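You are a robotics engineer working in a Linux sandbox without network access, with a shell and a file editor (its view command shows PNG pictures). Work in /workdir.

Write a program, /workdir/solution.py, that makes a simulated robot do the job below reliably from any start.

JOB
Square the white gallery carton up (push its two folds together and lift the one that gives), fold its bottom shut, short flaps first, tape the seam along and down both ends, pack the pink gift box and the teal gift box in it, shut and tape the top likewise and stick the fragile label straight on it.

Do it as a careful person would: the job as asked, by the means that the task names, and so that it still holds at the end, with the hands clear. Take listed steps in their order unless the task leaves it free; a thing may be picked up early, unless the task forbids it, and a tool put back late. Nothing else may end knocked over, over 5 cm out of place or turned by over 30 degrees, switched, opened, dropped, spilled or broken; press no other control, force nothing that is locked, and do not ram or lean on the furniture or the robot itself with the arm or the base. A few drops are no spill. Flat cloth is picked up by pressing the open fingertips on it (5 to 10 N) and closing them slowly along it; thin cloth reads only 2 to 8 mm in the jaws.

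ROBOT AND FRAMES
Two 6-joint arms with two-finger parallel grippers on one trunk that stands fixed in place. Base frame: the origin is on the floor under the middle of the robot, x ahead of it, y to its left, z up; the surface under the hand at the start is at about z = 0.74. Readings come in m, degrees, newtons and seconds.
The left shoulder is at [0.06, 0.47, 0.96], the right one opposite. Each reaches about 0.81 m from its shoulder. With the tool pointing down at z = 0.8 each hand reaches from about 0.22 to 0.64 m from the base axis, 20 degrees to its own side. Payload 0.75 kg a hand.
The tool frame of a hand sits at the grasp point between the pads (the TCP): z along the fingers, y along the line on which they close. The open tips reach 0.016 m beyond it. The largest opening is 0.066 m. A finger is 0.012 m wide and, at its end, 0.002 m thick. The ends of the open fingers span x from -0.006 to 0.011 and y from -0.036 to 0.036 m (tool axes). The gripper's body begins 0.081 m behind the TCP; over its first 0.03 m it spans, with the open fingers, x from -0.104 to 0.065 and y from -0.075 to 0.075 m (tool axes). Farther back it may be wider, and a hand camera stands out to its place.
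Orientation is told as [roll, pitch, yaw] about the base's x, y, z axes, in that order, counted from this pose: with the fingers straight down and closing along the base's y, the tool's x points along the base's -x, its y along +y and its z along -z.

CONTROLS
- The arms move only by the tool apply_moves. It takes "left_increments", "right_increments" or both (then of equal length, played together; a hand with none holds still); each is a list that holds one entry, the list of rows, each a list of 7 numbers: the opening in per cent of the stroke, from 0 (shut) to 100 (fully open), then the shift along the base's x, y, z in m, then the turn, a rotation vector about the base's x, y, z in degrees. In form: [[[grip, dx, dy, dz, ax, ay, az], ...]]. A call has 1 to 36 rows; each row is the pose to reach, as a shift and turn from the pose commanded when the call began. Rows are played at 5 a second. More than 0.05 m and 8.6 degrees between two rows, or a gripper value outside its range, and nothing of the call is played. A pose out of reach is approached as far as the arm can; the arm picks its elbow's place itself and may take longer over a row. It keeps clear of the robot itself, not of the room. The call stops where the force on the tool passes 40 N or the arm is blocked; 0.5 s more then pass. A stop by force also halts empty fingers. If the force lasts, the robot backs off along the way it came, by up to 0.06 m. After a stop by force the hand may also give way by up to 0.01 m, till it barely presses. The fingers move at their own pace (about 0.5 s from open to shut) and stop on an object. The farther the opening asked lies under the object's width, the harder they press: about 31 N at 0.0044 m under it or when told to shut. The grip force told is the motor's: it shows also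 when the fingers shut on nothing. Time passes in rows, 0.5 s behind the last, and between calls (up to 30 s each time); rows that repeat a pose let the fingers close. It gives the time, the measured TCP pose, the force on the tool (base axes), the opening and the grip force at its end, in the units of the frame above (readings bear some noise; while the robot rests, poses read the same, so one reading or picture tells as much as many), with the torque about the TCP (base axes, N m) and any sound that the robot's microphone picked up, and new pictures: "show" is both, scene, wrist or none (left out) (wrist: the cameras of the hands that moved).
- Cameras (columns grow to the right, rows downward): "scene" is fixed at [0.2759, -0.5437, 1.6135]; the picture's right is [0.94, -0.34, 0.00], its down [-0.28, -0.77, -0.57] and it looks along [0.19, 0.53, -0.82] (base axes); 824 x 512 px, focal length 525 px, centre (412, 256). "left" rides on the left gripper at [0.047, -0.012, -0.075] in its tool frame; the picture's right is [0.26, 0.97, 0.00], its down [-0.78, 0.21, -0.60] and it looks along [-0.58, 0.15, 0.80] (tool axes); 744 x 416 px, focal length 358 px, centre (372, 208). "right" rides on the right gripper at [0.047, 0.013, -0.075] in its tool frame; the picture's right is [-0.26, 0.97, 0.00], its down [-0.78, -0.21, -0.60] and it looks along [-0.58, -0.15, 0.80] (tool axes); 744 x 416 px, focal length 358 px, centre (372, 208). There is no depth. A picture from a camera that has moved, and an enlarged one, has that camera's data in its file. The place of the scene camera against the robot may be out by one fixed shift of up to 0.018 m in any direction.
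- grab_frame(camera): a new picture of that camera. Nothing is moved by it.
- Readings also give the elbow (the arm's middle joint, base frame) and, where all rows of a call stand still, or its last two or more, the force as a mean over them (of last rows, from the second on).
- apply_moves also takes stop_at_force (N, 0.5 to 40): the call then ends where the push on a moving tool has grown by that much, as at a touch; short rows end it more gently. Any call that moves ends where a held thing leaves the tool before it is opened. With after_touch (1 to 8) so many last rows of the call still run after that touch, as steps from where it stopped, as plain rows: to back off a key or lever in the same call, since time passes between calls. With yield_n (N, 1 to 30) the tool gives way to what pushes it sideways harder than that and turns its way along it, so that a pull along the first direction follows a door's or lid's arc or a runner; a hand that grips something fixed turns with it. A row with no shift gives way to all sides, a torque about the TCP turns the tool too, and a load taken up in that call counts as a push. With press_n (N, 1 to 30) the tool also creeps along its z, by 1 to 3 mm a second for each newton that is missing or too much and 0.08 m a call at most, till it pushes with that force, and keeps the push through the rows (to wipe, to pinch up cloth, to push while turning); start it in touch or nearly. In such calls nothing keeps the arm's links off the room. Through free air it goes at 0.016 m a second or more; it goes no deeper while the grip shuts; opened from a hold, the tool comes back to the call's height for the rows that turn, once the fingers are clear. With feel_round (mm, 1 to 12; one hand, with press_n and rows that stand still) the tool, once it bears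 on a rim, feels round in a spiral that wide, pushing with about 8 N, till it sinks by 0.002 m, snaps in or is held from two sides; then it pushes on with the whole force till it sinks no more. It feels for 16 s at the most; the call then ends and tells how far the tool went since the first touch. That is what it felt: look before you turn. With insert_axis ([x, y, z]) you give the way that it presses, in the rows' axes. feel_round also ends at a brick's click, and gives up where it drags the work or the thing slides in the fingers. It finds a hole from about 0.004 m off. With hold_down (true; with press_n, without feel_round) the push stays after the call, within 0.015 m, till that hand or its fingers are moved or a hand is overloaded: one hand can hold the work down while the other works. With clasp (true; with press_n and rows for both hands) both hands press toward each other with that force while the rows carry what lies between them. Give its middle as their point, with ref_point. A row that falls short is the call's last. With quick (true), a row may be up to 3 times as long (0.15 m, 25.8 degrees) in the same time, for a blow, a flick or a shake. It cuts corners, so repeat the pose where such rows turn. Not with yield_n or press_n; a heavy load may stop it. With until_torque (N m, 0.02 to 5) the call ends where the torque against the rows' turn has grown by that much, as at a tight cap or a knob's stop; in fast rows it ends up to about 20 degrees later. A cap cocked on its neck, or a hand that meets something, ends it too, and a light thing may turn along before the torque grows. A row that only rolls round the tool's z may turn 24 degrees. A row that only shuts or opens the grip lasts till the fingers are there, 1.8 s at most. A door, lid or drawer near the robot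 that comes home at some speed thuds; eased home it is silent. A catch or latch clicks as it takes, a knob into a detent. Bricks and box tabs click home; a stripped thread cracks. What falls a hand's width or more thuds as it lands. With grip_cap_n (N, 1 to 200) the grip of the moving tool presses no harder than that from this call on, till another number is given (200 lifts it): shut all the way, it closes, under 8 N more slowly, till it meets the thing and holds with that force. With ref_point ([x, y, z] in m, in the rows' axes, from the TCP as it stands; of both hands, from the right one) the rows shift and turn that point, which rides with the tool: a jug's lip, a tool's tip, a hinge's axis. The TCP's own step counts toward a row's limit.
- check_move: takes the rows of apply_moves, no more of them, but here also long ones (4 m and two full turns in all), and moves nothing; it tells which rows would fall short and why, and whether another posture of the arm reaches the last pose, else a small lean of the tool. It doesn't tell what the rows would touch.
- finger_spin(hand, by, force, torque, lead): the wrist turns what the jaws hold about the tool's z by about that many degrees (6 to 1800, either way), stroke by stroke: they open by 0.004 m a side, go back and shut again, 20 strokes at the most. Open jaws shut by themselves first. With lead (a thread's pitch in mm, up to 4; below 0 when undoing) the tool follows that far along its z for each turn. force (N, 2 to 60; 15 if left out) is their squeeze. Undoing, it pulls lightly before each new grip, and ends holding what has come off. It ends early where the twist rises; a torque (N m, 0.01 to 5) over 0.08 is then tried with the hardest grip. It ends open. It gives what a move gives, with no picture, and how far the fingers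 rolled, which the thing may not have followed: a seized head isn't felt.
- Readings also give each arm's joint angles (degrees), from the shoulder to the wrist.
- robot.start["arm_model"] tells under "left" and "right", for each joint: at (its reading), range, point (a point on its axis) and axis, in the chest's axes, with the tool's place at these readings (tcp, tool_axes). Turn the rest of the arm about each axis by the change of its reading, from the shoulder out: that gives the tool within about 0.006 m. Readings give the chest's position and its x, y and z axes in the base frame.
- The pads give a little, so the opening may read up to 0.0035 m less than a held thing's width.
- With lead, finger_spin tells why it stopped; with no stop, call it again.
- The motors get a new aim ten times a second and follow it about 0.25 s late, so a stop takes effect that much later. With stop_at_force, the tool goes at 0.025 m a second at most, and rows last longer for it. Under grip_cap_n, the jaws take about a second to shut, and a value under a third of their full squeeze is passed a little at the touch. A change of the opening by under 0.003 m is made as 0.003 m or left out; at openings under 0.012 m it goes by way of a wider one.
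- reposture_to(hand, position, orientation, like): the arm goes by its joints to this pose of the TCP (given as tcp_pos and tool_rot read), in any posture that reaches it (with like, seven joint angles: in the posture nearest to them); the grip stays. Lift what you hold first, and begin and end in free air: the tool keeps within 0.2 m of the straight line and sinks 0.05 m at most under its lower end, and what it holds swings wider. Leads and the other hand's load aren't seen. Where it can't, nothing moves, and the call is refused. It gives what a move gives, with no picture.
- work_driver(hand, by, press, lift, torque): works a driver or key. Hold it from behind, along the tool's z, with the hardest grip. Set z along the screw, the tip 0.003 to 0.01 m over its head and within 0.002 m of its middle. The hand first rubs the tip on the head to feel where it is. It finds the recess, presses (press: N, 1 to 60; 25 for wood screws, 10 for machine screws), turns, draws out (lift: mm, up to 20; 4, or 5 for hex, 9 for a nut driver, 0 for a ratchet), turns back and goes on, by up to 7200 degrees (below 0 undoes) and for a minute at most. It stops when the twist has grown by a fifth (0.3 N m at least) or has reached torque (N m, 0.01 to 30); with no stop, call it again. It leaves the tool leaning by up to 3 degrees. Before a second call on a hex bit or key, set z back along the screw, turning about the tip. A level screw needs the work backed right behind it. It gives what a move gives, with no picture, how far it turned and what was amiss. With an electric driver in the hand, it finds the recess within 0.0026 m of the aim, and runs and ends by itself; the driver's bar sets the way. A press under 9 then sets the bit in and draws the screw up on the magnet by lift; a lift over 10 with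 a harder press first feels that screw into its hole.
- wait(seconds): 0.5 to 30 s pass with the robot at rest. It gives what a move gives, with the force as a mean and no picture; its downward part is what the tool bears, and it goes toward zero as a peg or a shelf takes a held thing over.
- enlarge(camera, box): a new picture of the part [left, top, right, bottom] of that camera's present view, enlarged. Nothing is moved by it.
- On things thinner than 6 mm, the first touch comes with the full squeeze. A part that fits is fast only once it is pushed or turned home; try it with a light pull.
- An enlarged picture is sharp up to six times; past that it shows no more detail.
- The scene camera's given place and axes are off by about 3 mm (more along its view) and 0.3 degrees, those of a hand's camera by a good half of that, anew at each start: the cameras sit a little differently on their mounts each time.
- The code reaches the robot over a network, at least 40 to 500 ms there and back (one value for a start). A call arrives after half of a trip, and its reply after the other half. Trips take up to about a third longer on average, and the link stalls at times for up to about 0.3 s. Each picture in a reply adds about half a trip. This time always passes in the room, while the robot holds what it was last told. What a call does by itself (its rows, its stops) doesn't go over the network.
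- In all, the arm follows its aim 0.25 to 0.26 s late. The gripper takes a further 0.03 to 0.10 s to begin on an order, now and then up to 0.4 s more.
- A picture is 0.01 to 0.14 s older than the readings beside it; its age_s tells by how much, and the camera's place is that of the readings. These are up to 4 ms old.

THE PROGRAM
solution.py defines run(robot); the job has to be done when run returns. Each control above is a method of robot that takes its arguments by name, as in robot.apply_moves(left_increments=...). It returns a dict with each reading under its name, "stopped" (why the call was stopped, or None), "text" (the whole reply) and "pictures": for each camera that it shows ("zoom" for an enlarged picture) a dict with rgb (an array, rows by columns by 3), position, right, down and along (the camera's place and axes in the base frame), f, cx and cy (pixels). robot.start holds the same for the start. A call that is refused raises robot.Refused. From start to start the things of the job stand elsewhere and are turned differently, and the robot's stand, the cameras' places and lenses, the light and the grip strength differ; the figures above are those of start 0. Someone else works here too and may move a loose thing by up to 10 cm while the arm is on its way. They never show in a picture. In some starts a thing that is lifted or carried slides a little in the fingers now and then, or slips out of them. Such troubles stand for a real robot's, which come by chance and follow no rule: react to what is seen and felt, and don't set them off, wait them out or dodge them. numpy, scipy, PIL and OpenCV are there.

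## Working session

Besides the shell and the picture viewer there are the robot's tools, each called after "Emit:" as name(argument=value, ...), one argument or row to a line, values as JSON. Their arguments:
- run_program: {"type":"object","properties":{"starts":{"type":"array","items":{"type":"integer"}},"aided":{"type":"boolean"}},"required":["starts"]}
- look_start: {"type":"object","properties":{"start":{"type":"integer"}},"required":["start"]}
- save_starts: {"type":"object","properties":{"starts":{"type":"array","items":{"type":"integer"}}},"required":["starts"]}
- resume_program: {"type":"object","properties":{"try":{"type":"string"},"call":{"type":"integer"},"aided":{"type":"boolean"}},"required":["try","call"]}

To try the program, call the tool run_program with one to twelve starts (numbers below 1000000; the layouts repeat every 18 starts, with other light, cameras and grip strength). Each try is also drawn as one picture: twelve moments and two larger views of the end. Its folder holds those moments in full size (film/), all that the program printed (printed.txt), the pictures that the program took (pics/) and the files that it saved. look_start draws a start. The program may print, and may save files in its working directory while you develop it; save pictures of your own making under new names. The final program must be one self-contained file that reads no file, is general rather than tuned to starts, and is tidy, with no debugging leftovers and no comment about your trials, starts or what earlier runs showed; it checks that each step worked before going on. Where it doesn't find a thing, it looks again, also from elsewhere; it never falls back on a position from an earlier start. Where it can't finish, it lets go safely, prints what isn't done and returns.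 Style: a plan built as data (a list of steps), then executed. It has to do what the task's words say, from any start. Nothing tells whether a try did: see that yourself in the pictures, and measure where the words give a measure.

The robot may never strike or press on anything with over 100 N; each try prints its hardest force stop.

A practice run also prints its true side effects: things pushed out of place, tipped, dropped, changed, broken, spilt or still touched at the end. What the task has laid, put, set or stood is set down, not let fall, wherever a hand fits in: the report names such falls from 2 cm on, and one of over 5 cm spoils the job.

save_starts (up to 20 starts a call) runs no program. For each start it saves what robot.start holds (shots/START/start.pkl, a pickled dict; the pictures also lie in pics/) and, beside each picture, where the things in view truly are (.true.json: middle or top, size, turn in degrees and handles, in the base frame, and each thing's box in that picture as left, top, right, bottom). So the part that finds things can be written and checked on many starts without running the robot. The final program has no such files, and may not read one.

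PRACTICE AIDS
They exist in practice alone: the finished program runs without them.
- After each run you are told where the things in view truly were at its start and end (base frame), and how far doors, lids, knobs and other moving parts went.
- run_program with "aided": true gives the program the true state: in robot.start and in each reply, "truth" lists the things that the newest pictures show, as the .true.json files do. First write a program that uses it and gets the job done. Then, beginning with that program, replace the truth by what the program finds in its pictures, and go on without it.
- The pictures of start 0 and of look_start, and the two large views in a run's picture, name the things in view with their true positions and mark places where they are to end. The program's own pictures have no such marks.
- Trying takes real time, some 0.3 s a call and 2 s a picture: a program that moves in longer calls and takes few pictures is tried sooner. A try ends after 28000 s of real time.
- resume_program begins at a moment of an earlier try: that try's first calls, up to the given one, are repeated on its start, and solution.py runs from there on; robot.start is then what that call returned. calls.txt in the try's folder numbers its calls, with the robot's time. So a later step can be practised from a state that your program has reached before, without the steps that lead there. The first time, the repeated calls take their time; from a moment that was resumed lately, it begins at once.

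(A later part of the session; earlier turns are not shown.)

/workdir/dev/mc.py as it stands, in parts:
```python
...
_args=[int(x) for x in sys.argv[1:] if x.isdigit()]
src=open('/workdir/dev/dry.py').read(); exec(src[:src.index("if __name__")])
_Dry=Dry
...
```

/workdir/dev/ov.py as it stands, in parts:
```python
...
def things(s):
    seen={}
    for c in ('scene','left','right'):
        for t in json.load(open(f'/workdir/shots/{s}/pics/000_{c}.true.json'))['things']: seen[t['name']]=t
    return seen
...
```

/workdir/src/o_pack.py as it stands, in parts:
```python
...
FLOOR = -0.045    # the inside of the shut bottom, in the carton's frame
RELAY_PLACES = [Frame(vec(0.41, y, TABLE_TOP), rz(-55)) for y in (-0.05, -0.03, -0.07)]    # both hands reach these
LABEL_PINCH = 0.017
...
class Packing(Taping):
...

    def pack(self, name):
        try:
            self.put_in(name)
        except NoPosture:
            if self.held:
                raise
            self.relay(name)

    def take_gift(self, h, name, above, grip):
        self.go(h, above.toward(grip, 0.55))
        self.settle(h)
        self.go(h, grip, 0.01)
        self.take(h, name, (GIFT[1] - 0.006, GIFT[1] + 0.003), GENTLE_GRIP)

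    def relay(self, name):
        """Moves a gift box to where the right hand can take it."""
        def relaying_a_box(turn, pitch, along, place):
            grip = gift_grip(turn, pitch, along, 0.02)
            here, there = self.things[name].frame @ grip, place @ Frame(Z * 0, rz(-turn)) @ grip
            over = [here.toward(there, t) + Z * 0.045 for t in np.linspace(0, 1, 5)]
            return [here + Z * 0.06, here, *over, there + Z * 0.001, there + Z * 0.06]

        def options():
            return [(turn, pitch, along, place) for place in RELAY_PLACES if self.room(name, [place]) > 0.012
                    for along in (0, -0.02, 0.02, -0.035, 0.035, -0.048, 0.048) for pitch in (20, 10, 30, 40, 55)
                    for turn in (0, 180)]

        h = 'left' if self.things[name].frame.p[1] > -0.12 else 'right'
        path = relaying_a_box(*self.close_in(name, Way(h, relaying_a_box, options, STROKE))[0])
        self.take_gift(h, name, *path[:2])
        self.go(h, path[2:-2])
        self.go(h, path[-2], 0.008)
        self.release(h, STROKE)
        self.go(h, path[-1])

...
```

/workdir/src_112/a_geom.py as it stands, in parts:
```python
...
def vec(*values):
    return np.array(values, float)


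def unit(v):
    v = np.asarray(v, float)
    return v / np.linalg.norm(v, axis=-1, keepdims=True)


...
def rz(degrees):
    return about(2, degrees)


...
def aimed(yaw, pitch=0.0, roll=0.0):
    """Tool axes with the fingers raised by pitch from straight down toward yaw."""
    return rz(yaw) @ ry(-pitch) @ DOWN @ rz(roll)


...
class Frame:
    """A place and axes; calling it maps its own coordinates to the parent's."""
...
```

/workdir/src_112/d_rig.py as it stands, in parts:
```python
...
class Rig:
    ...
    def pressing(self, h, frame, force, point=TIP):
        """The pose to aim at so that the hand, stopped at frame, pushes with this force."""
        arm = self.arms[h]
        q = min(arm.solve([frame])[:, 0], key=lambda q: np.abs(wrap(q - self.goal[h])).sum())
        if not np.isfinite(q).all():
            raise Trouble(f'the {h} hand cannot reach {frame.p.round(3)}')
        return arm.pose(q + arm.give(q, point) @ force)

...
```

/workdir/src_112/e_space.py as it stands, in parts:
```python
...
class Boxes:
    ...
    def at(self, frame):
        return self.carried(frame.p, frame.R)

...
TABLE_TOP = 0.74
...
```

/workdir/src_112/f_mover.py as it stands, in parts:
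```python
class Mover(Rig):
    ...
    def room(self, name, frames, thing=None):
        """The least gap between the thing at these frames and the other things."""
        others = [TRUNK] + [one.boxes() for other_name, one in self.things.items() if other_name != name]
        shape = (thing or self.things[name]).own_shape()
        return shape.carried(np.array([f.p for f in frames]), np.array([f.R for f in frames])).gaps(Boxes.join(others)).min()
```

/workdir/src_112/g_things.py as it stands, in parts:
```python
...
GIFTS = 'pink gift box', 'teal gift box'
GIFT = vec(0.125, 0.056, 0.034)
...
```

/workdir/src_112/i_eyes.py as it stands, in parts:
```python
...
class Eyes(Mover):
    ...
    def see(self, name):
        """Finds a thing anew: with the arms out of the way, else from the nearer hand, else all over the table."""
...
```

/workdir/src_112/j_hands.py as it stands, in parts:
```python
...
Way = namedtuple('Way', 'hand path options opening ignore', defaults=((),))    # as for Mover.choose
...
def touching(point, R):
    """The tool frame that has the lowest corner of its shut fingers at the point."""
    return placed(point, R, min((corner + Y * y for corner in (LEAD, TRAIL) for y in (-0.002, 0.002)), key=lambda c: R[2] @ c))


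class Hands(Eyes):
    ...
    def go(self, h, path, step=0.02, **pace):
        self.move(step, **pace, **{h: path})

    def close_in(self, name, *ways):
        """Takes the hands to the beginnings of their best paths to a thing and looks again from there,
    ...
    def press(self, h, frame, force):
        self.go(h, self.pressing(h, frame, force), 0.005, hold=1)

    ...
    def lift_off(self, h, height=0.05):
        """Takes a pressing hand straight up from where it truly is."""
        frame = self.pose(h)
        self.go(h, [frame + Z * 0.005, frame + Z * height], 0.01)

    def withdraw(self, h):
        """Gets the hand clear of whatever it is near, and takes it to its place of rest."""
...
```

```bash
cd /workdir; python3 - <<'E'
exec(open('/workdir/dev/ed.py').read())
s=open('src/o_pack.py').read()
a=s.index("    def pack(self, name):"); b=s.index("    def take_gift")
s=s[:a]+'''    def pack(self, name):
        """Puts a gift box in; where it cannot be taken for that, it is first brought to a better place."""
        for move in (self.put_in, self.relay):
            try:
                return move(name)
            except NoPosture:
                if self.held:
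                    raise
        self.drag(name)

    def hand_for(self, name):
        return 'left' if self.things[name].frame.p[1] > -0.12 else 'right'

    def drag(self, name):
        """Presses a fingertip on a gift box's lid and draws the box toward the robot, clear of its neighbours."""
        def drawing_a_box(yaw, pitch, way):
            frame = touching(self.things[name].frame(0, 0, GIFT[2]), aimed(yaw, pitch))
            return [frame + Z * 0.06, frame, frame + rz(way) @ X * 0.05]

        def options():
            frame = self.things[name].frame
            ways = [way for way in (180, 210, 150, 240, 120, 270, 90)
                    if self.room(name, [frame + rz(way) @ X * shift for shift in (0.025, 0.05)]) > 0.004]
            return [(-yaw * self.arms[h].side, pitch, way) for way in ways[:2] for pitch in (30, 45, 60) for yaw in (45, 20, 70)]

        h = self.hand_for(name)
        _, start, end = drawing_a_box(*self.close_in(name, Way(h, drawing_a_box, options, 0.0))[0])
        self.go(h, start + Z * 0.004, 0.008)
        self.press(h, start, -Z * 6)
        self.go(h, [self.pressing(h, frame, 2 * unit(end.p - start.p) - Z * 6) for frame in (start, end)], 0.005, hold=1)
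        self.lift_off(h)
        self.things[name] = self.things[name].at(self.things[name].frame + (end.p - start.p))

'''+s[b:]
s=s.replace("        h = 'left' if self.things[name].frame.p[1] > -0.12 else 'right'\n        path = relaying","        h = self.hand_for(name)\n        path = relaying")
s=s.replace("RELAY_PLACES = [Frame(vec(0.41, y, TABLE_TOP), rz(-55)) for y in (-0.05, -0.03, -0.07)]    # both hands reach these","RELAY_PLACES = [Frame(vec(x, y, TABLE_TOP), rz(-55))    # both hands reach these\n                for x, y in ((0.41, -0.05), (0.38, -0.05), (0.35, -0.07))]")
open('src/o_pack.py','w').write(s)
E
cat > /tmp/c.py <<'E'
import sys; sys.argv+=['x']
src0=open("/workdir/dev/mc.py").read(); exec(src0[:src0.rindex("if __name__")])
import multiprocessing as mp
with mp.Pool(2) as p: p.map(one,[7,20,22,33,47,48,55,28],1)
E
python3 /tmp/c.py | cut -c1-300; cat dev/plan.py dev/mk dev/sum
```

```text
20 ok [(0.39, 'relaying_a_box')] ['slide:50 l-pink gift box -6', 'slide:58 l-pink gift box -21', 'slide:59 l-pink gift box -10']
7 ok [(0.36, 'dabbing_the_label')] []
22 ok [(0.37, 'folding_a_short_flap')] ['drag:72 l-teal gift box -1', 'drag:73 l-teal gift box -2', 'slide:58 l-teal gift box -19', 'slide:59 l-teal gift box -14', 'steady_carton:228 l-feeder -14', 'tape:127 l-feeder -11']
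33 ok [(0.29, 'folding_a_short_flap')] ['drag:72 l-teal gift box -2', 'drag:73 l-teal gift box -3', 'slide:58 l-pink gift box -13', 'slide:58 l-teal gift box -9', 'slide:59 l-pink gift box -10', 'slide:59 l-teal gift box -6']
47 ok [(0.36, 'dabbing_the_label'), (0.38, 'laying_the_label')] ['drag:72 l-teal gift box -4', 'drag:73 l-teal gift box -6', 'slide:58 l-pink gift box -5', 'slide:59 l-pink gift box -5']
48 ok [(0.13, 'laying_the_label'), (0.38, 'dabbing_the_label')] ['drag:72 l-teal gift box -3', 'drag:73 l-teal gift box -5']
28 ok [(0.18, 'relaying_a_box'), (0.36, 'laying_the_gun'), (0.38, 'taking_the_gun')] []
55 ok [] ['drag:72 l-teal gift box -13', 'drag:73 l-teal gift box -15', 'push_wall:125 l-trunk 3']
def experiment(g):
    g.troubles=0
    for i,step in enumerate(PLAN):
        if i<getattr(g,'step',0): continue
        if i>=globals().get('UNTIL',99): break
        g.step=i
        def check(g,*a,step=step):
            g.save(); print(f"== {i} {step.what} @{g.n} t{g.reading['time']:.1f}"); return getattr(g,step.check.__name__)(*a)
        if not g.achieve(step._replace(check=check,act=getattr(Dev,step.act.__name__))): print('FAILED'); return
        g.step=i+1
    print('finished',g.reading['time'])
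#!/bin/bash
# mk file [settings...] : builds solution.py with the dev layer; e.g. mk dev/plan.py "RESUME=('078',120)" UNTIL=5
cd /workdir; cat src/[a-y]_*.py dev/dev3.py $1 > solution.py; shift
for a in "$@"; do echo "$a" >> solution.py; done
python3 -m py_compile solution.py && echo built
#!/usr/bin/env python3
"sum first [last] [most lines]: one short account per try"
import sys,glob,re,subprocess,itertools
a=int(sys.argv[1]); b=int(sys.argv[2]) if len(sys.argv)>2 else 999; most=int(sys.argv[3]) if len(sys.argv)>3 else 14
for d in sorted(glob.glob('/workdir/runs/*')):
    k=d.split('/')[-1]
    if not a<=int(k[:3])<=b: continue
    L=subprocess.run(['/workdir/dev/log',k,'5000','150'],capture_output=True,text=True).stdout.split('\n')
    steps=[re.match(r'== (\d+) .*@(\d+)',l).groups() for l in L if re.match(r'== \d',l)]
    print(L[0],' '.join(f"{s}@{','.join(x[1] for x in g)}" for s,g in itertools.groupby(steps,lambda x:x[0])))
    out=[]
    for l in L[1:]:
        m=re.search(r'[| ]d\[([^\]]*)\]',l); far=m and max(abs(int(x)) for x in m.group(1).split())>9
        if l.startswith('  see') or l.startswith('  fold') or l.startswith('  search'):
            if far: out.append(l)
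        elif l and not re.match(r'==|   \d+ [lr] |  gun |resumed|gauge|share|ledge|tape (scene|right)|tape left #{18}|end call',l) and not re.search(r"heard: (rip|snap|, )+'",l): out.append(l)
    if len(out)>most: out=out[:most-4]+[f'   ... {len(out)-most} more']+out[-4:]
    for l in out: print(l[:330])
```

```bash
cd /workdir; cat src/n_tape.py src/m_fold.py
```

```text
# ------------------------------------------------------------------- taping

GUN_GRIP = vec(-0.042, -0.017, 0)
GUN_SLANTS = [(lean, pitch) for lean in (0, 7, -7) for pitch in (35, 44, 27, 19, 10)]    # of the hand that takes it
GUN_SUNK = Frame(GUN_GRIP, aimed(0, 54, 180))    # lifted, the gun sinks till its handle meets the hand
GUN_PLAY = 0.005, 0.001, 0.005, 1, 5, 3    # how far it may shift and turn in the fingers
GUN_TWISTED = 0.0243    # the opening of the fingers
TRAILING = 18    # with this lean the roller follows the hand like a caster
GUN_PARKED = -0.54    # no farther left than this, it is clear of the carton's way
OVER_END, OVER_TOP = LENGTH / 2 + CARD + ROLLER_RADIUS, LID + ROLLER_RADIUS    # the roller's axis, in touch


class Taping(Folding):
    """Runs a strip up the far end wall, along the seam and down the near end wall."""

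    def __init__(self, robot):
        super().__init__(robot)
        self.gun_home = None
        self.strips = {'bottom': 0, 'top': 0}    # each further strip is pressed on harder

    def take_gun(self):
        def taking_the_gun(lean, pitch):
            grip = self.things['gun'].frame @ Frame(GUN_GRIP, rx(lean) @ aimed(0, pitch, 180))
            return [backed(grip, 0.07), grip, grip + Z * 0.06, grip + Z * 0.15]

        if 'gun' not in self.things:
            return
        path = taking_the_gun(*self.close_in('gun', Way('right', taking_the_gun, GUN_SLANTS, STROKE))[0])
        self.gun_home = self.gun_home or self.things['gun'].frame
        self.go('right', path[1], 0.015)
        self.settle('right')
        self.take('right', 'gun', (0.016, 0.025), 16)
        self.go('right', path[2:], 0.012)
        self.go('right', 0.0, hold=2, options={'grip_cap_n': FULL_GRIP})
        self.hold('right', 'gun', self.held['right'].thing, GUN_SUNK)

    def see_gun(self):
        """Measures how the gun sits in the hand, and tells whether it was seen there."""
        _, gun, grip = self.held['right']
        grip = grip + Y * (GUN_GRIP[1] - grip.p[1])
        points, pose = self.carried('right').edges()[0], self.pose('right')
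        views = [self.picture(camera, 'gun', points) for camera in ('scene', 'left')]
        fits = []
        for swing in (0, -10, 10, -20):
            fits.append(Fit(lambda p: gun.at(pose @ Frame(p[:3], spin(p[3:] + Y * swing)) @ grip.inverse()), GUN_PLAY, views))
            if fits[-1].borne > SURE:
                break
        fit = max(fits, key=lambda fit: fit.borne)
        if fit.borne > 0.45:
            self.hold('right', 'gun', gun, fit.thing.frame.inverse() @ pose)
        return fit.borne > 0.45

    def lay_gun(self, place):
        """The nose touches down first, and the handle turns level in the fingers."""
        def laying_the_gun(lean, pitch):
            grip = place @ Frame(self.held['right'].grip.p * vec(1, 1, 0), rx(lean) @ aimed(0, pitch, 180))
            return [grip + Z * 0.15, grip + Z * 0.06, grip + Z * 0.002, backed(grip, 0.07)]

        path = laying_the_gun(*self.approach('right', laying_the_gun, GUN_SLANTS, None, ('table',)))
        self.go('right', path[1:3], 0.008, hold=2, options={'grip_cap_n': 16})
        self.release('right', STROKE, place)
        self.go('right', path[3])

    def gun_is_home(self):
        return self.see('gun').frame.near(self.gun_home, 0.025, 12)

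    def return_gun(self):
        self.take_gun()
        self.lay_gun(self.gun_home)

    def is_taped(self):
        """Each short piece of the strip has to show in some view; the tape's gloss can hide it from one."""
        if not self.strips[self.end]:
            return False
        frame = self.see('carton').level()
        pieces = ([frame @ Frame(vec(x, 0, LID)) for x in np.linspace(-0.094, 0.094, 12)]
                  + [frame @ Frame(vec(way * (LENGTH / 2 + CARD), 0, z), ry(90 * way))
                     for way in (-1, 1) for z in (0.008, 0.025, 0.041)])
        points = np.array([piece(grid((-0.003, 0.003), (-0.015, 0.015), 0.006)) for piece in pieces])
        taped = np.zeros(len(pieces), bool)
        for camera, way in (('scene', 0), ('right', -1), ('left', 1)):
            if camera == 'scene':
                self.clear_view(points.reshape(-1, 3))
                view = self.picture(camera, 'carton', points.reshape(-1, 3))
            else:
                view = self.look(camera, 'carton', frame(0.08 * way, 0, 0.04), 0.24, frame.R @ unit(Z + X * way), 20)
                self.rest(camera)
            facing = np.array([unit(view.frame.p - piece.p) @ piece.R[:, 2] > 0.35 for piece in pieces])
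            shown = view.shows(points.reshape(-1, 3)).reshape(points.shape[:2])
            taped |= facing & ((shown * view.likeness('tape', view.project(points))).mean(1) > 0.7)
            print('tape', camera, ''.join('#' if t else '.' for t in taped))
            if taped[:12].sum() < 4:
                self.least_fold(LONG)
                break
        return taped.all()

    def tape(self):
        def hold(roll, pitch, height=0.0):
            frame = self.things['carton'].frame
            return placed(frame(0.066, 0, LID + height), frame.R @ aimed(180, pitch, roll), TIP)

        def holding_the_flaps(*option):
            return [hold(*option, height) for height in (0.075, 0.03, 0)]

        self.take_gun()
        self.rest('right')
        where, = self.close_in('carton', Way('left', holding_the_flaps, [
            (roll, pitch) for pitch in (45, 55) for roll in (0, 180)], STROKE))
        self.go('left', [hold(*where, 0.04), hold(*where, 0.015)], 0.005)
        self.press('left', hold(*where), -Z * 14)
        if abs(self.things['carton'].frame.local(self.pose('left')(TIP))[2] - LID) > 0.008:
            raise Trouble('the long flaps are not held down')
        self.expect_flaps({side: 90 for side in LONG})
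        self.glance('carton', 'left')
        self.strips[self.end] += 1
        for leg in (self.tape_far_wall, self.tape_seam, self.tape_near_wall):
            try:
                leg(min(1.4, 0.8 + 0.2 * self.strips[self.end]))
            except Slipped:
                raise
            except Trouble:
                with contextlib.suppress(Trouble):
                    self.come_off(0.015, OVER_TOP + 0.015)
                raise
        self.lift_off('left', 0.06)
        self.rest('left')
        home = self.gun_home
        self.lay_gun(home + Y * min(0, GUN_PARKED - home.p[1]) if self.end == 'bottom' else home)

    def nose(self, x, z, lean, twist=0, force=Z * 0):
        """The hand that has the gun's roller at this place of the carton, pushing with this force.
        The gun leans toward the near end; under load it twists in the fingers."""
        frame, grip = self.things['carton'].level(), self.held['right'].grip
        gun = placed(vec(x, 0, z), ry(lean) @ np.column_stack([-Z, -X, Y]), GUN_ROLLER)
        hand = frame @ gun @ grip.turned(rz(-twist), grip.p)
        return self.pressing('right', hand, frame.R @ force, grip.local(GUN_ROLLER)) if force.any() else hand

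    def roller(self, twist=0):
        """Where the roller is, in the carton's frame."""
        grip = self.held['right'].grip
        return self.things['carton'].level().local(self.pose('right')(grip.turned(rz(-twist), grip.p).local(GUN_ROLLER)))

    def roll(self, *frames):
        """Moves the gun in short pieces; the fingers are forced open if it catches."""
        for frame in frames:
            self.go('right', frame, 0.004, turn=3)
            if self.width('right') > GUN_TWISTED:
                raise Trouble('the gun has caught on the carton')

    def roll_to(self, x, z, lean, twist, force):
        """Rolls to a place under load, and makes up what the arm misses it by along the face."""
        aim = place = vec(x, 0, z)
        for _ in range(3):
            self.roll(self.nose(aim[0], aim[2], lean, twist, force))
            miss = (place - self.roller(twist)) * np.abs(np.cross(unit(force), Y))
            if np.abs(miss).max() < 0.004:
                return
            aim = aim + np.clip(0.8 * miss, -0.01, 0.01)

    def hover(self, *place):
        """Brings the roller exactly to a place in the air."""
        self.see_gun()
        self.roll(self.nose(*place))
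        self.settle('right')

    def come_off(self, outward, height):
        """Takes the roller from where it truly is out from a wall, and up to this height."""
        (x, _, z), pose, frame = self.roller(), self.pose('right'), self.things['carton'].level()
        outward *= np.sign(x) * (abs(x) > LENGTH / 2 and z < OVER_TOP)
        self.go('right', [pose + frame.R @ vec(outward, 0, up) for up in (0.004, max(0.01, height - z))], 0.006)

    def steepest(self, path, leans):
        """The first of these leans at which the right hand follows the path with ease."""
        ranking = self.choose('right', path, [(lean,) for lean in leans], None, ('carton', 'left'), free_start=False)
        return max((lean for score, (lean,), _ in ranking if score > min(0.4, 0.9 * ranking[0][0])), key=abs)

    def tape_far_wall(self, push):
        def starting_the_strip(lean):
            return [self.nose(-OVER_END - 0.025, 0.025, lean), self.nose(-OVER_END - 0.006, -0.002, lean),
                    self.nose(-OVER_END, 0.05, lean, 3), self.nose(-0.1, OVER_TOP, 0), self.nose(0, OVER_TOP, TRAILING)]

        lean = self.steepest(starting_the_strip, range(-58, -36, 3))
        self.approach('right', starting_the_strip, [(lean,)], None, ('carton', 'left'))
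        if not self.see_gun():
            raise Trouble('the gun was not seen in the hand')
        self.hover(-OVER_END - 0.006, 0, lean)
        for z in (0.002, 0.023, 0.04):
            self.roll_to(-OVER_END, z, lean, 2.5, X * 7 * push)
        self.come_off(0.004, OVER_TOP + 0.008)
        self.roll(self.nose(-OVER_END, OVER_TOP + 0.014, -25), self.nose(-0.095, OVER_TOP + 0.016, TRAILING))

    def tape_seam(self, push):
        """Halfway, the tape holds the flaps, and the left hand makes way."""
        def along(*xs):
            self.roll(*[self.nose(x, top, TRAILING, 0, force) for x in xs])

        self.hover(-0.086, OVER_TOP + 0.006, TRAILING)
        self.roll(self.nose(-0.086, OVER_TOP - 0.008, TRAILING))
        top, force = np.clip(self.roller()[2], OVER_TOP - 0.008, OVER_TOP + 0.004), -Z * 10 * push
        self.roll_to(-0.092, top, TRAILING, 0.5, force)
        if self.roller()[2] < top - 0.008:
            raise Trouble('the gun has run off the carton')
        along(-0.07, -0.038, -0.005)
        self.go('left', [self.pose('left') + self.things['carton'].level().R @ vec(x, 0, z)
                         for x, z in ((0, 0.005), (0.02, 0.025))], 0.01)
        self.rest('left')
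        along(0.03, 0.065)
        self.roll_to(0.095, top, TRAILING, 0.5, force)
        self.roll(self.nose(0.098, top + 0.01, 35))

    def steady_carton(self, lean):
        """The left hand presses on the carton beside the tape, clear of the gun's way down the near wall.
        Its fingers stand on edge; their thin ends would dig into the card."""
        frame = self.things['carton'].level()

        def steadying_the_carton(x, y, yaw, pitch, roll):
            steady = placed(frame(x, y, LID), frame.R @ aimed(yaw, pitch, roll), TIP)
            return [steady + Z * 0.03, steady]

        way = [self.nose(OVER_END, z, angle) for z, angle in ((0.05, lean), (0, lean), (0, 35))]
        swept = [self.own_boxes('right', q) for q in self.arms['right'].follow([self.aim('right')] + way, self.goal['right'])]
        with self.keeping_clear(swept):
            _, steady = steadying_the_carton(*self.approach('left', steadying_the_carton, list(itertools.product(
                (0.05, 0.025, 0), (-0.045, -0.052), (130, 120, 140), (50, 60), (180, 0))), 0.0))
        self.go('left', steady + Z * 0.008, 0.01)
        self.press('left', steady, -Z * 14)

    def tape_near_wall(self, push):
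        """The roller sets in as high as it holds without climbing the corner. At the end the gun tips back onto its blade."""
        def ending_the_strip(lean):
            return [self.nose(OVER_END + 0.008, z, lean) for z in (OVER_TOP + 0.008, 0)]

        lean, force = self.steepest(ending_the_strip, range(75, 50, -3)), -X * 8 * push
        self.roll(self.nose(0.105, OVER_TOP + 0.008, lean), self.nose(OVER_END + 0.008, OVER_TOP, lean))
        self.steady_carton(lean)
        self.hover(OVER_END + 0.006, 0.05, lean)
        for top in (0.044, 0.037, 0.03, 0.023):
            self.roll(self.nose(OVER_END + 0.006, top, lean), self.nose(OVER_END - 0.003, top, lean),
                      self.nose(OVER_END, top, lean, -1.5, force))
            if self.roller(-1.5)[0] > OVER_END - 0.011:
                break
            self.roll(self.nose(OVER_END - 0.015, OVER_TOP, lean), self.nose(OVER_END + 0.008, OVER_TOP, lean))
        for z in (top - 0.018, top - 0.038):
            self.roll_to(OVER_END, z, lean, -2, force)
        self.roll(*[self.nose(OVER_END, z, angle, 0, -X * 2) for angle in (lean, 35)])
        self.go('right', [self.nose(OVER_END + 0.03, z, 30), self.nose(OVER_END + 0.03, 0.12, 20)], 0.01)


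# ------------------------------------------------------------ folding flaps

SHORT_SHUT = 85    # from here on, the long flaps pass over the short ones


class Folding(Turning):
    """Folds the upper flaps. Each has to go well past its place, since the card springs back."""

    def __init__(self, robot):
        super().__init__(robot)
        self.overbend = {}    # (end, side): the angle to which that short flap was last pushed

    def expect_flaps(self, angles):
        self.things['carton'] = self.things['carton'].bent({(side, 1): angle for side, angle in angles.items()})

    def least_fold(self, sides, *hands):
        """Measures these upper flaps, whatever their angles, and gives the smaller one."""
        if not self.glance('carton', *hands):
            self.see('carton')
            self.glance('carton', *hands)
        carton = self.things['carton']
        for side in sides:
            angles = range(-6, 112 if side in SHORT else 91, 3)
            carton = max((carton.bent({(side, 1): angle}) for angle in angles), key=lambda c: evidence(c, self.views))
        self.things['carton'] = Fit(carton.varied, carton.spread, self.views, (0.005, 0.003)).thing
        return min(self.things['carton'].flaps[side, 1] for side in sides)

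    def short_flaps_shut(self):
        frame = self.see('carton').frame
        if (self.end, 0) not in self.overbend:
            return False
        self.point_camera('left', frame(0, 0, CREASE[0]), 0.26, frame.R @ unit(Z + X), 20)
        return self.least_fold(SHORT, 'left') >= SHORT_SHUT

    def fold_short_flaps(self):
        carton = self.things['carton']
        if self.end == 'bottom' and max(carton.flaps[side, 1] for side in SHORT) < 15:
            self.break_crease()
        else:
            self.squeeze_short_flaps()

    def break_crease(self):
        """Bends one short flap by a pinch; that keeps the open tube from shearing flat."""
        def pinch(side, roll, lean, angle):
            return self.things['carton'].flap(side, 1, angle) @ Frame(Z * 0.06, rx(lean) @ tool_axes(-Z, X * roll))

        def bending_a_flap(*option):
            start = self.things['carton'].flaps[option[0], 1]
            return [pinch(*option, start) + Z * 0.05] + [pinch(*option, a) for a in np.linspace(start, 50, 6)]

        where, = self.close_in('carton', Way('right', bending_a_flap, [
            (side, roll, lean) for lean in (0, 15, -15) for side in (180, 0) for roll in (1, -1)], 0.03))
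        path = bending_a_flap(*where)
        self.go('right', path[1], 0.015)
        self.go('right', 0.0, hold=3, options={'grip_cap_n': 20})
        self.go('right', path[2:], 0.008, turn=4, hold=2)
        self.go('right', [pinch(*where, 40), pinch(*where, 28)], 0.008, turn=4)
        self.go('right', 0.03, hold=2)
        self.go('right', backed(self.aim('right'), 0.06))
        self.expect_flaps({where[0]: 26})

    def squeeze_short_flaps(self):
        """Each hand pushes its flap in with one finger, then squeezes the crease between flap and wall."""
        sides, leans = {'right': 180, 'left': 0}, {'right': 0, 'left': 16}

        def at(h, angle, roll, out=0.0):
            def course(*values):
                return np.interp(angle, [0, 30, 60, 90, 110, 135, 160, 175], values)
            carton = self.things['carton']
            wall = carton.wall(sides[h])
            pitch = course(32, 25, 15, 8, 4, 0, 0, 0) + leans[h] * course(0.5, 0.6, 0.8, 1, 1, 1, 1, 1)
            R, opening = wall.R @ aimed(180, pitch, roll), course(50, 55, 63, 66, 65, 48, 20, 10) / 1000
            point = carton.flap(sides[h], 1, angle)(CARD / 2 + out + 0.002 * max(0, cosd(angle)), 0,
                                                    course(56, 56, 54, 50, 47, 42, 38, 36) / 1000)
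            return placed(point - R[:, 0] * 0.01, R, fingertip(-np.sign(R[:, 1] @ wall.R[:, 0]), opening)), opening

        def pushing(h, angle):
            frame, opening = at(h, angle, rolls[h])
            return self.pressing(h, frame, -Z * 4 * sind(angle) * ramp(angle - start(h), 0, 20)), opening

        def start(h):
            return self.things['carton'].flaps[sides[h], 1]

        def folding_a_short_flap(h, roll):
            return ([at(h, start(h), roll, 0.02)[0] + Z * (0.04 + 0.04 * sind(start(h)))]
                    + [at(h, angle, roll)[0] for angle in np.linspace(start(h), 175, 10)])

        if max(map(start, sides)) > 45:
            del sides[max(sides, key=start)]
        rolls = dict(self.close_in('carton', *[Way(h, folding_a_short_flap, [(h, 90), (h, -90)], 0.055, (other(h),))
                                               for h in sides]))
        ends = {}
        for h, side in sides.items():
            last = self.overbend.get((self.end, side))
            ends[h] = 163 if last is None else min(175, last + 2 * max(0, 89 - start(h)))
            self.overbend[self.end, side] = ends[h]
        self.move(0.01, **{h: at(h, start(h), rolls[h], 0.008) for h in sides})
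        self.settle(*sides)
        self.move(0.006, hold=1, options={'grip_cap_n': FULL_GRIP},
                  **{h: [pushing(h, a) for a in np.linspace(start(h), ends[h], 30)] for h in sides})
        self.call('wait', seconds=9)
        self.move(0.01, hold=1, **{h: [at(h, a, rolls[h]) for a in np.linspace(ends[h], 75, 10)] for h in sides})
        self.move(**{h: self.aim(h) + Z * 0.08 for h in sides})
        self.expect_flaps({side: 88 for side in sides.values()})

    def long_flaps_folded(self):
        return self.least_fold(LONG) > 36

    def fold_long_flaps(self):
        """Both hands lay the long flaps flat; they spring half open till the tape holds them."""
        sides = {'right': 90, 'left': 270}

        def at(h, angle, roll, yaw, out=0.0):
            carton = self.things['carton']
            point = carton.flap(sides[h], 1, angle)(CARD / 2 + 0.002 + out, 0, 0.056 - 0.008 * angle / 90)
            return placed(point, carton.wall(sides[h]).R @ aimed(180 + yaw, 55 - angle / 9, roll), TIP)

        def start(h):
            return self.things['carton'].flaps[sides[h], 1]

        def folding_a_long_flap(h, option):
            return [at(h, start(h), *option, 0.025) + Z * 0.02] + [at(h, a, *option) for a in np.linspace(start(h), 90, 7)]

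        options = [(roll, yaw) for yaw in (0, 20, -20, 40, -40, 55, -55) for roll in (0, 90, -90, 180)]
        ways = dict(self.close_in('carton', *[Way(h, folding_a_long_flap, [(h, o) for o in options], 0.0, (other(h),))
                                              for h in sides]))
        self.move(0.01, **{h: at(h, start(h), *ways[h], 0.006) for h in sides})
        self.settle(*sides)
        self.move(0.006, hold=1, **{h: [at(h, a, *ways[h]) for a in np.linspace(start(h), 92, 19)] for h in sides})
        self.call('wait', seconds=6)
        self.move(0.008, **{h: [at(h, a, *ways[h]) for a in range(90, 39, -10)] + [at(h, 40, *ways[h], 0.03)] for h in sides})
        self.expect_flaps({side: 46 for side in LONG})
```

```bash
cd /workdir; cat > /tmp/p2.py <<'E'
exec(open('/workdir/dev/plan.py').read().replace('def experiment','def plan_experiment'))
E
cat dev/plan.py | sed 's/def experiment/def plan_experiment/' > dev/x5.py; cat >> dev/x5.py <<'E'
def experiment(g):
    n=GIFTS[1]
    g.see(n); g.drag(n); g.withdraw('left'); g.see(n)
    plan_experiment(g)
E
dev/mk dev/x5.py UNTIL=10 PATIENCE=3; ls runs | tail -12
```

```text
built
110_start16
111_start8
112_start18
112_start19
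112_start21
112_start22
112_start23
112_start29
112_start30
112_start31
112_start33
112_start35
```

Emit:
resume_program(
  try="112_start31",
  call=438,
  aided=true,
)

```text
start 31: the program ran to its end; ended at 976 s after 59 calls; force stops 0; side effects: none; picture: runs/114_start31/film.png
truly, at the start (base frame, m): white gallery carton middle [0.42, -0.17, 0.742], turned -90.0 degrees; pink gift box middle [0.321, 0.111, 0.757], turned -72.0 degrees; white gallery carton inside top [0.375, -0.17, 0.813], turned -90.0 degrees; teal gift box middle [0.42, 0.093, 0.757], turned -92.0 degrees; fragile label middle [0.524, 0.097, 0.815], turned -70.0 degrees; white gallery carton back wall middle [0.42, -0.31, 0.751], turned to 178.0 degrees (shut 90.0, open 0.0); white gallery carton back top flap middle [0.506, -0.31, 0.751], turned to 0.0 degrees (shut 90.0, open 0.0); white gallery carton right wall middle [0.42, -0.34, 0.744], turned to 2.0 degrees (shut 90.0, open 0.0); white gallery carton back bottom flap middle [0.334, -0.31, 0.751], turned to 0.0 degrees (shut 90.0, open 0.0); white gallery carton front top flap middle [0.506, -0.17, 0.742], turned to 0.0 degrees (shut 90.0, open 0.0); white gallery carton left wall middle [0.42, -0.14, 0.748], turned to 2.0 degrees (shut 90.0, open 0.0); white gallery carton left top flap middle [0.502, -0.14, 0.748], turned to 0.0 degrees (shut 90.0, open 0.0); white gallery carton front bottom flap middle [0.334, -0.17, 0.742], turned to 0.0 degrees (shut 90.0, open 0.0); white gallery carton left bottom flap middle [0.338, -0.14, 0.748], turned to 0.0 degrees (shut 90.0, open 0.0); carton leaflet middle [0.782, -0.262, 0.873], turned -85.0 degrees; red tape gun middle [0.434, -0.569, 0.769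], turned -10.0 degrees
truly, at the end (base frame, m): white gallery carton middle [0.503, -0.241, 0.792], turned -65.0 degrees; pink gift box middle [0.457, -0.317, 0.765], turned -156.0 degrees; teal gift box middle [0.43, -0.256, 0.764], turned -154.0 degrees; fragile label middle [0.524, 0.097, 0.815], turned -70.0 degrees; white gallery carton back top flap middle [0.375, -0.305, 0.879], turned to 0.5 degrees (shut 90.0, open 0.0); white gallery carton right top flap middle [0.481, -0.365, 0.875], turned to -0.0 degrees (shut 90.0, open 0.0); white gallery carton back wall middle [0.374, -0.305, 0.792], turned to 92.1 degrees (shut 90.0, open 0.0); white gallery carton right wall middle [0.481, -0.365, 0.792], turned to 87.9 degrees (shut 90.0, open 0.0); white gallery carton left top flap middle [0.399, -0.188, 0.874], turned to 14.1 degrees (shut 90.0, open 0.0); white gallery carton front top flap middle [0.502, -0.241, 0.879], turned to 1.1 degrees (shut 90.0, open 0.0); white gallery carton back bottom flap middle [0.407, -0.29, 0.742], turned to 90.4 degrees (shut 90.0, open 0.0); red tape gun middle [0.42, -0.564, 0.769], turned -8.0 degrees; white gallery carton left wall middle [0.396, -0.181, 0.792], turned to 87.9 degrees (shut 90.0, open 0.0); white gallery carton front bottom flap middle [0.47, -0.256, 0.742], turned to 90.5 degrees (shut 90.0, open 0.0); white gallery carton left bottom flap middle [0.412, -0.212, 0.746], turned to 90.5 degrees (shut 90.0, open 0.0); label feeder middle [0.549, 0.106, 0.777], turned -70.0 degrees
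truly, parts that move: white gallery carton back wall turns from 90 (shut) to 0 (open) degrees: 178 at the start, 45 to 178 on the way, 92.1 at the end; white gallery carton back top flap turns from 90 (shut) to 0 (open) degrees: 0 at the start, -0.5 to 3.5 on the way, 0.5 at the end; white gallery carton right wall turns from 90 (shut) to 0 (open) degrees: 2 at the start, 2 to 135 on the way, 87.9 at the end; white gallery carton back bottom flap turns from 90 (shut) to 0 (open) degrees: 0 at the start, -1.5 to 90.5 on the way, 90.4 at the end; white gallery carton front top flap turns from 90 (shut) to 0 (open) degrees: 0 at the start, -2 to 1.1 on the way, 1.1 at the end; white gallery carton left wall turns from 90 (shut) to 0 (open) degrees: 2 at the start, 2 to 135 on the way, 87.9 at the end; white gallery carton left top flap turns from 90 (shut) to 0 (open) degrees: 0 at the start, 0 to 34.4 on the way, 14.1 at the end; white gallery carton front bottom flap turns from 90 (shut) to 0 (open) degrees: 0 at the start, -1.5 to 90.7 on the way, 90.5 at the end
```

```bash
cd /workdir; dev/log 114_start31 40 200; dev/mk dev/plan.py PATIENCE=3
```

```text
#### 114_start31
resumed (np.float64(0.0008), -112, '/workdir/runs/112_start31/st/438.pkl')
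  see 439 teal g 1v b1.00 s0.16 T[421  95 757] yaw-92.0 tilt0 d[0 0 0] dyaw0.0
   441 l drawing_a_box [-20, 30, 180]
  see 444 teal g 2v b1.00 s0.15 T[421  95 757] yaw-92.0 tilt0 d[0 1 0] dyaw0.1
  see 452 teal g 1v b1.00 s0.16 T[369  93 757] yaw-91.0 tilt0 d[1 1 0] dyaw-0.7
== 9 pack the teal gift box @451 t895.5
  see 454 carton 1v b1.00 s0.10 T[ 439 -273  792] psi115 up1.00 sk2 [16,0,0,1] [96,90,91,90] | d[1 3 2] r[0 1 0] sk0 [1,-2,0,1] [2,0,7,0]
  see 456 teal g 1v b1.00 s0.16 T[369  93 757] yaw-91.0 tilt0 d[1 1 0] dyaw-0.7
   457 l relaying_a_box [0, 20, 0]
  see 460 teal g 2v b1.00 s0.16 T[369  93 757] yaw-91.0 tilt0 d[1 2 0] dyaw-0.5
== 9 pack the teal gift box @470 t922.5
  see 472 carton 1v b1.00 s0.09 T[ 439 -273  792] psi115 up1.00 sk2 [16,0,0,1] [96,90,91,90] | d[1 2 1] r[0 0 0] sk0 [1,1,-1,0] [2,0,7,0]
  see 474 teal g 1v b1.00 s0.23 T[408 -51 757] yaw-55.0 tilt0 d[2 0 0] dyaw-0.4
   475 r packing_a_box [180]
  see 478 teal g 2v b1.00 s0.23 T[408 -51 757] yaw-55.0 tilt0 d[1 3 0] dyaw-1.6
== 9 pack the teal gift box @491 t963.8
  see 493 carton 1v b1.00 s0.09 T[ 438 -273  792] psi115 up1.00 sk2 [14,0,0,1] [90,90,91,90] | d[1 2 1] r[0 0 0] sk0 [1,1,-1,0] [7,0,7,0]
share teal gift box 0.26
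finished 975.7
end call 497 real 97 cpu 4
built
```

Emit:
resume_program(
  try="112_start23",
  call=671,
  aided=true,
)

```text
start 23: the program ran to its end; ended at 1428 s after 49 calls; force stops 0; side effects: none; picture: runs/115_start23/film.png
truly, at the start (base frame, m): white gallery carton middle [0.42, -0.12, 0.742], turned -90.0 degrees; pink gift box middle [0.33, 0.139, 0.757], turned -87.0 degrees; white gallery carton inside top [0.375, -0.12, 0.813], turned -90.0 degrees; teal gift box middle [0.414, 0.127, 0.757], turned -99.0 degrees; fragile label middle [0.522, 0.158, 0.815], turned -79.0 degrees; white gallery carton back wall middle [0.42, -0.26, 0.751], turned to 178.0 degrees (shut 90.0, open 0.0); white gallery carton back bottom flap middle [0.334, -0.26, 0.751], turned to 0.0 degrees (shut 90.0, open 0.0); white gallery carton front bottom flap middle [0.334, -0.12, 0.742], turned to 0.0 degrees (shut 90.0, open 0.0); white gallery carton left wall middle [0.42, -0.09, 0.748], turned to 2.0 degrees (shut 90.0, open 0.0); white gallery carton left bottom flap middle [0.338, -0.09, 0.748], turned to 0.0 degrees (shut 90.0, open 0.0); white gallery carton right wall middle [0.42, -0.29, 0.744], turned to 2.0 degrees (shut 90.0, open 0.0); white gallery carton right bottom flap middle [0.338, -0.29, 0.744], turned to -0.0 degrees (shut 90.0, open 0.0); label feeder middle [0.548, 0.163, 0.777], turned -79.0 degrees; white gallery carton back top flap middle [0.506, -0.26, 0.751], turned to 0.0 degrees (shut 90.0, open 0.0); white gallery carton front top flap middle [0.506, -0.12, 0.742], turned to 0.0 degrees (shut 90.0, open 0.0); white gallery carton left top flap middle [0.502, -0.09, 0.748], turned to 0.0 degrees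 (shut 90.0, open 0.0)
truly, at the end (base frame, m): white gallery carton middle [0.478, -0.103, 0.792], turned -46.0 degrees; fragile label middle [0.451, -0.135, 0.845], turned -136.0 degrees; white gallery carton back top flap middle [0.404, -0.182, 0.843], turned to 90.2 degrees (shut 90.0, open 0.0); white gallery carton back wall middle [0.379, -0.207, 0.792], turned to 92.3 degrees (shut 90.0, open 0.0); white gallery carton right top flap middle [0.474, -0.203, 0.839], turned to 90.4 degrees (shut 90.0, open 0.0); white gallery carton left top flap middle [0.383, -0.106, 0.838], turned to 91.7 degrees (shut 90.0, open 0.0); label feeder middle [0.548, 0.163, 0.777], turned -79.0 degrees; white gallery carton front top flap middle [0.452, -0.128, 0.843], turned to 90.4 degrees (shut 90.0, open 0.0); white gallery carton right wall middle [0.499, -0.228, 0.792], turned to 87.7 degrees (shut 90.0, open 0.0); red tape gun middle [0.454, -0.505, 0.769], turned -2.0 degrees; white gallery carton left wall middle [0.357, -0.082, 0.792], turned to 87.7 degrees (shut 90.0, open 0.0)
truly, parts that move: white gallery carton back wall turns from 90 (shut) to 0 (open) degrees: 178 at the start, 45 to 178 on the way, 92.3 at the end; white gallery carton back bottom flap turns from 90 (shut) to 0 (open) degrees: 0 at the start, -1.5 to 90.5 on the way, 90 at the end; white gallery carton front bottom flap turns from 90 (shut) to 0 (open) degrees: 0 at the start, -1.4 to 90.6 on the way, 90 at the end; white gallery carton left wall turns from 90 (shut) to 0 (open) degrees: 2 at the start, 2 to 135 on the way, 87.7 at the end; white gallery carton left bottom flap turns from 90 (shut) to 0 (open) degrees: 0 at the start, 0 to 159.2 on the way, 89.7 at the end; white gallery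 carton right wall turns from 90 (shut) to 0 (open) degrees: 2 at the start, 2 to 135 on the way, 87.7 at the end; white gallery carton right bottom flap turns from 90 (shut) to 0 (open) degrees: -0 at the start, -0 to 155.1 on the way, 89.7 at the end; white gallery carton back top flap turns from 90 (shut) to 0 (open) degrees: 0 at the start, -0.4 to 90.4 on the way, 90.2 at the end
```

```bash
cd /workdir; dev/log 115_start23 40 200
```

```text
#### 115_start23
resumed (np.float64(0.0122), -112, '/workdir/runs/112_start23/st/671.pkl')
== 14 put the gun back @671 t1329.0
  see 672 gun 1v b1.00 s0.15 T[ 454 -505  769] yaw-2.0 tilt0 d[-8  6  0] dyaw-1.1
== 15 lay the label on @671 t1329.0
  see 674 carton 1v b0.99 s0.14 T[ 430 -156  792] psi134 up1.00 sk2 [92,90,91,90] [90,90,90,90] | d[-9  3  3] r[-1  0 -1] sk1 [1,0,2,1] [8,0,12,1]
   676 l taking_the_label [10, 80, 90]
  see 680 feeder 2v b0.96 s0.14 T[522 158 816] yaw-79.0 tilt0 d[-11   4  -1] dyaw0.1
   691 l laying_the_label [10, 90]
  see 693 carton 2v b0.95 s0.12 T[ 430 -156  792] psi134 up1.00 sk2 [92,90,91,90] [90,90,90,90] | d[-9  3  3] r[-1  0  0] sk1 [1,0,2,1] [8,0,12,1]
== 15 lay the label on @704 t1383.2
  see 706 carton 1v b0.99 s0.14 T[ 428 -155  792] psi134 up1.00 sk2 [92,90,90,90] [90,90,90,90] | d[-9  3  3] r[-1  0 -1] sk1 [1,0,2,1] [8,0,12,1]
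  see 707 label 1v b1.00 s0.33 T[ 451 -135  846] yaw-136.0 tilt1 d[-14   0   4] dyaw0.1
== 16 press the label down @705 t1385.1
   709 l dabbing_the_label [-30, 65, 180]
  see 711 carton 2v b0.98 s0.11 T[ 428 -155  792] psi134 up1.00 sk2 [92,90,90,90] [90,90,90,90] | d[-9  4  2] r[-1  0 -1] sk1 [1,0,2,1] [8,0,12,1]
== 16 press the label down @717 t1424.9
  see 719 carton 1v b0.99 s0.14 T[ 428 -155  792] psi134 up1.00 sk2 [92,90,90,90] [90,90,90,90] | d[-9  3  3] r[-1  0 -1] sk1 [1,0,2,1] [8,0,12,1]
  see 720 label 1v b1.00 s0.33 T[ 451 -135  845] yaw-136.0 tilt0 d[-14  -1   5] dyaw0.2
finished 1426.8
end call 720 real 110 cpu 4
```

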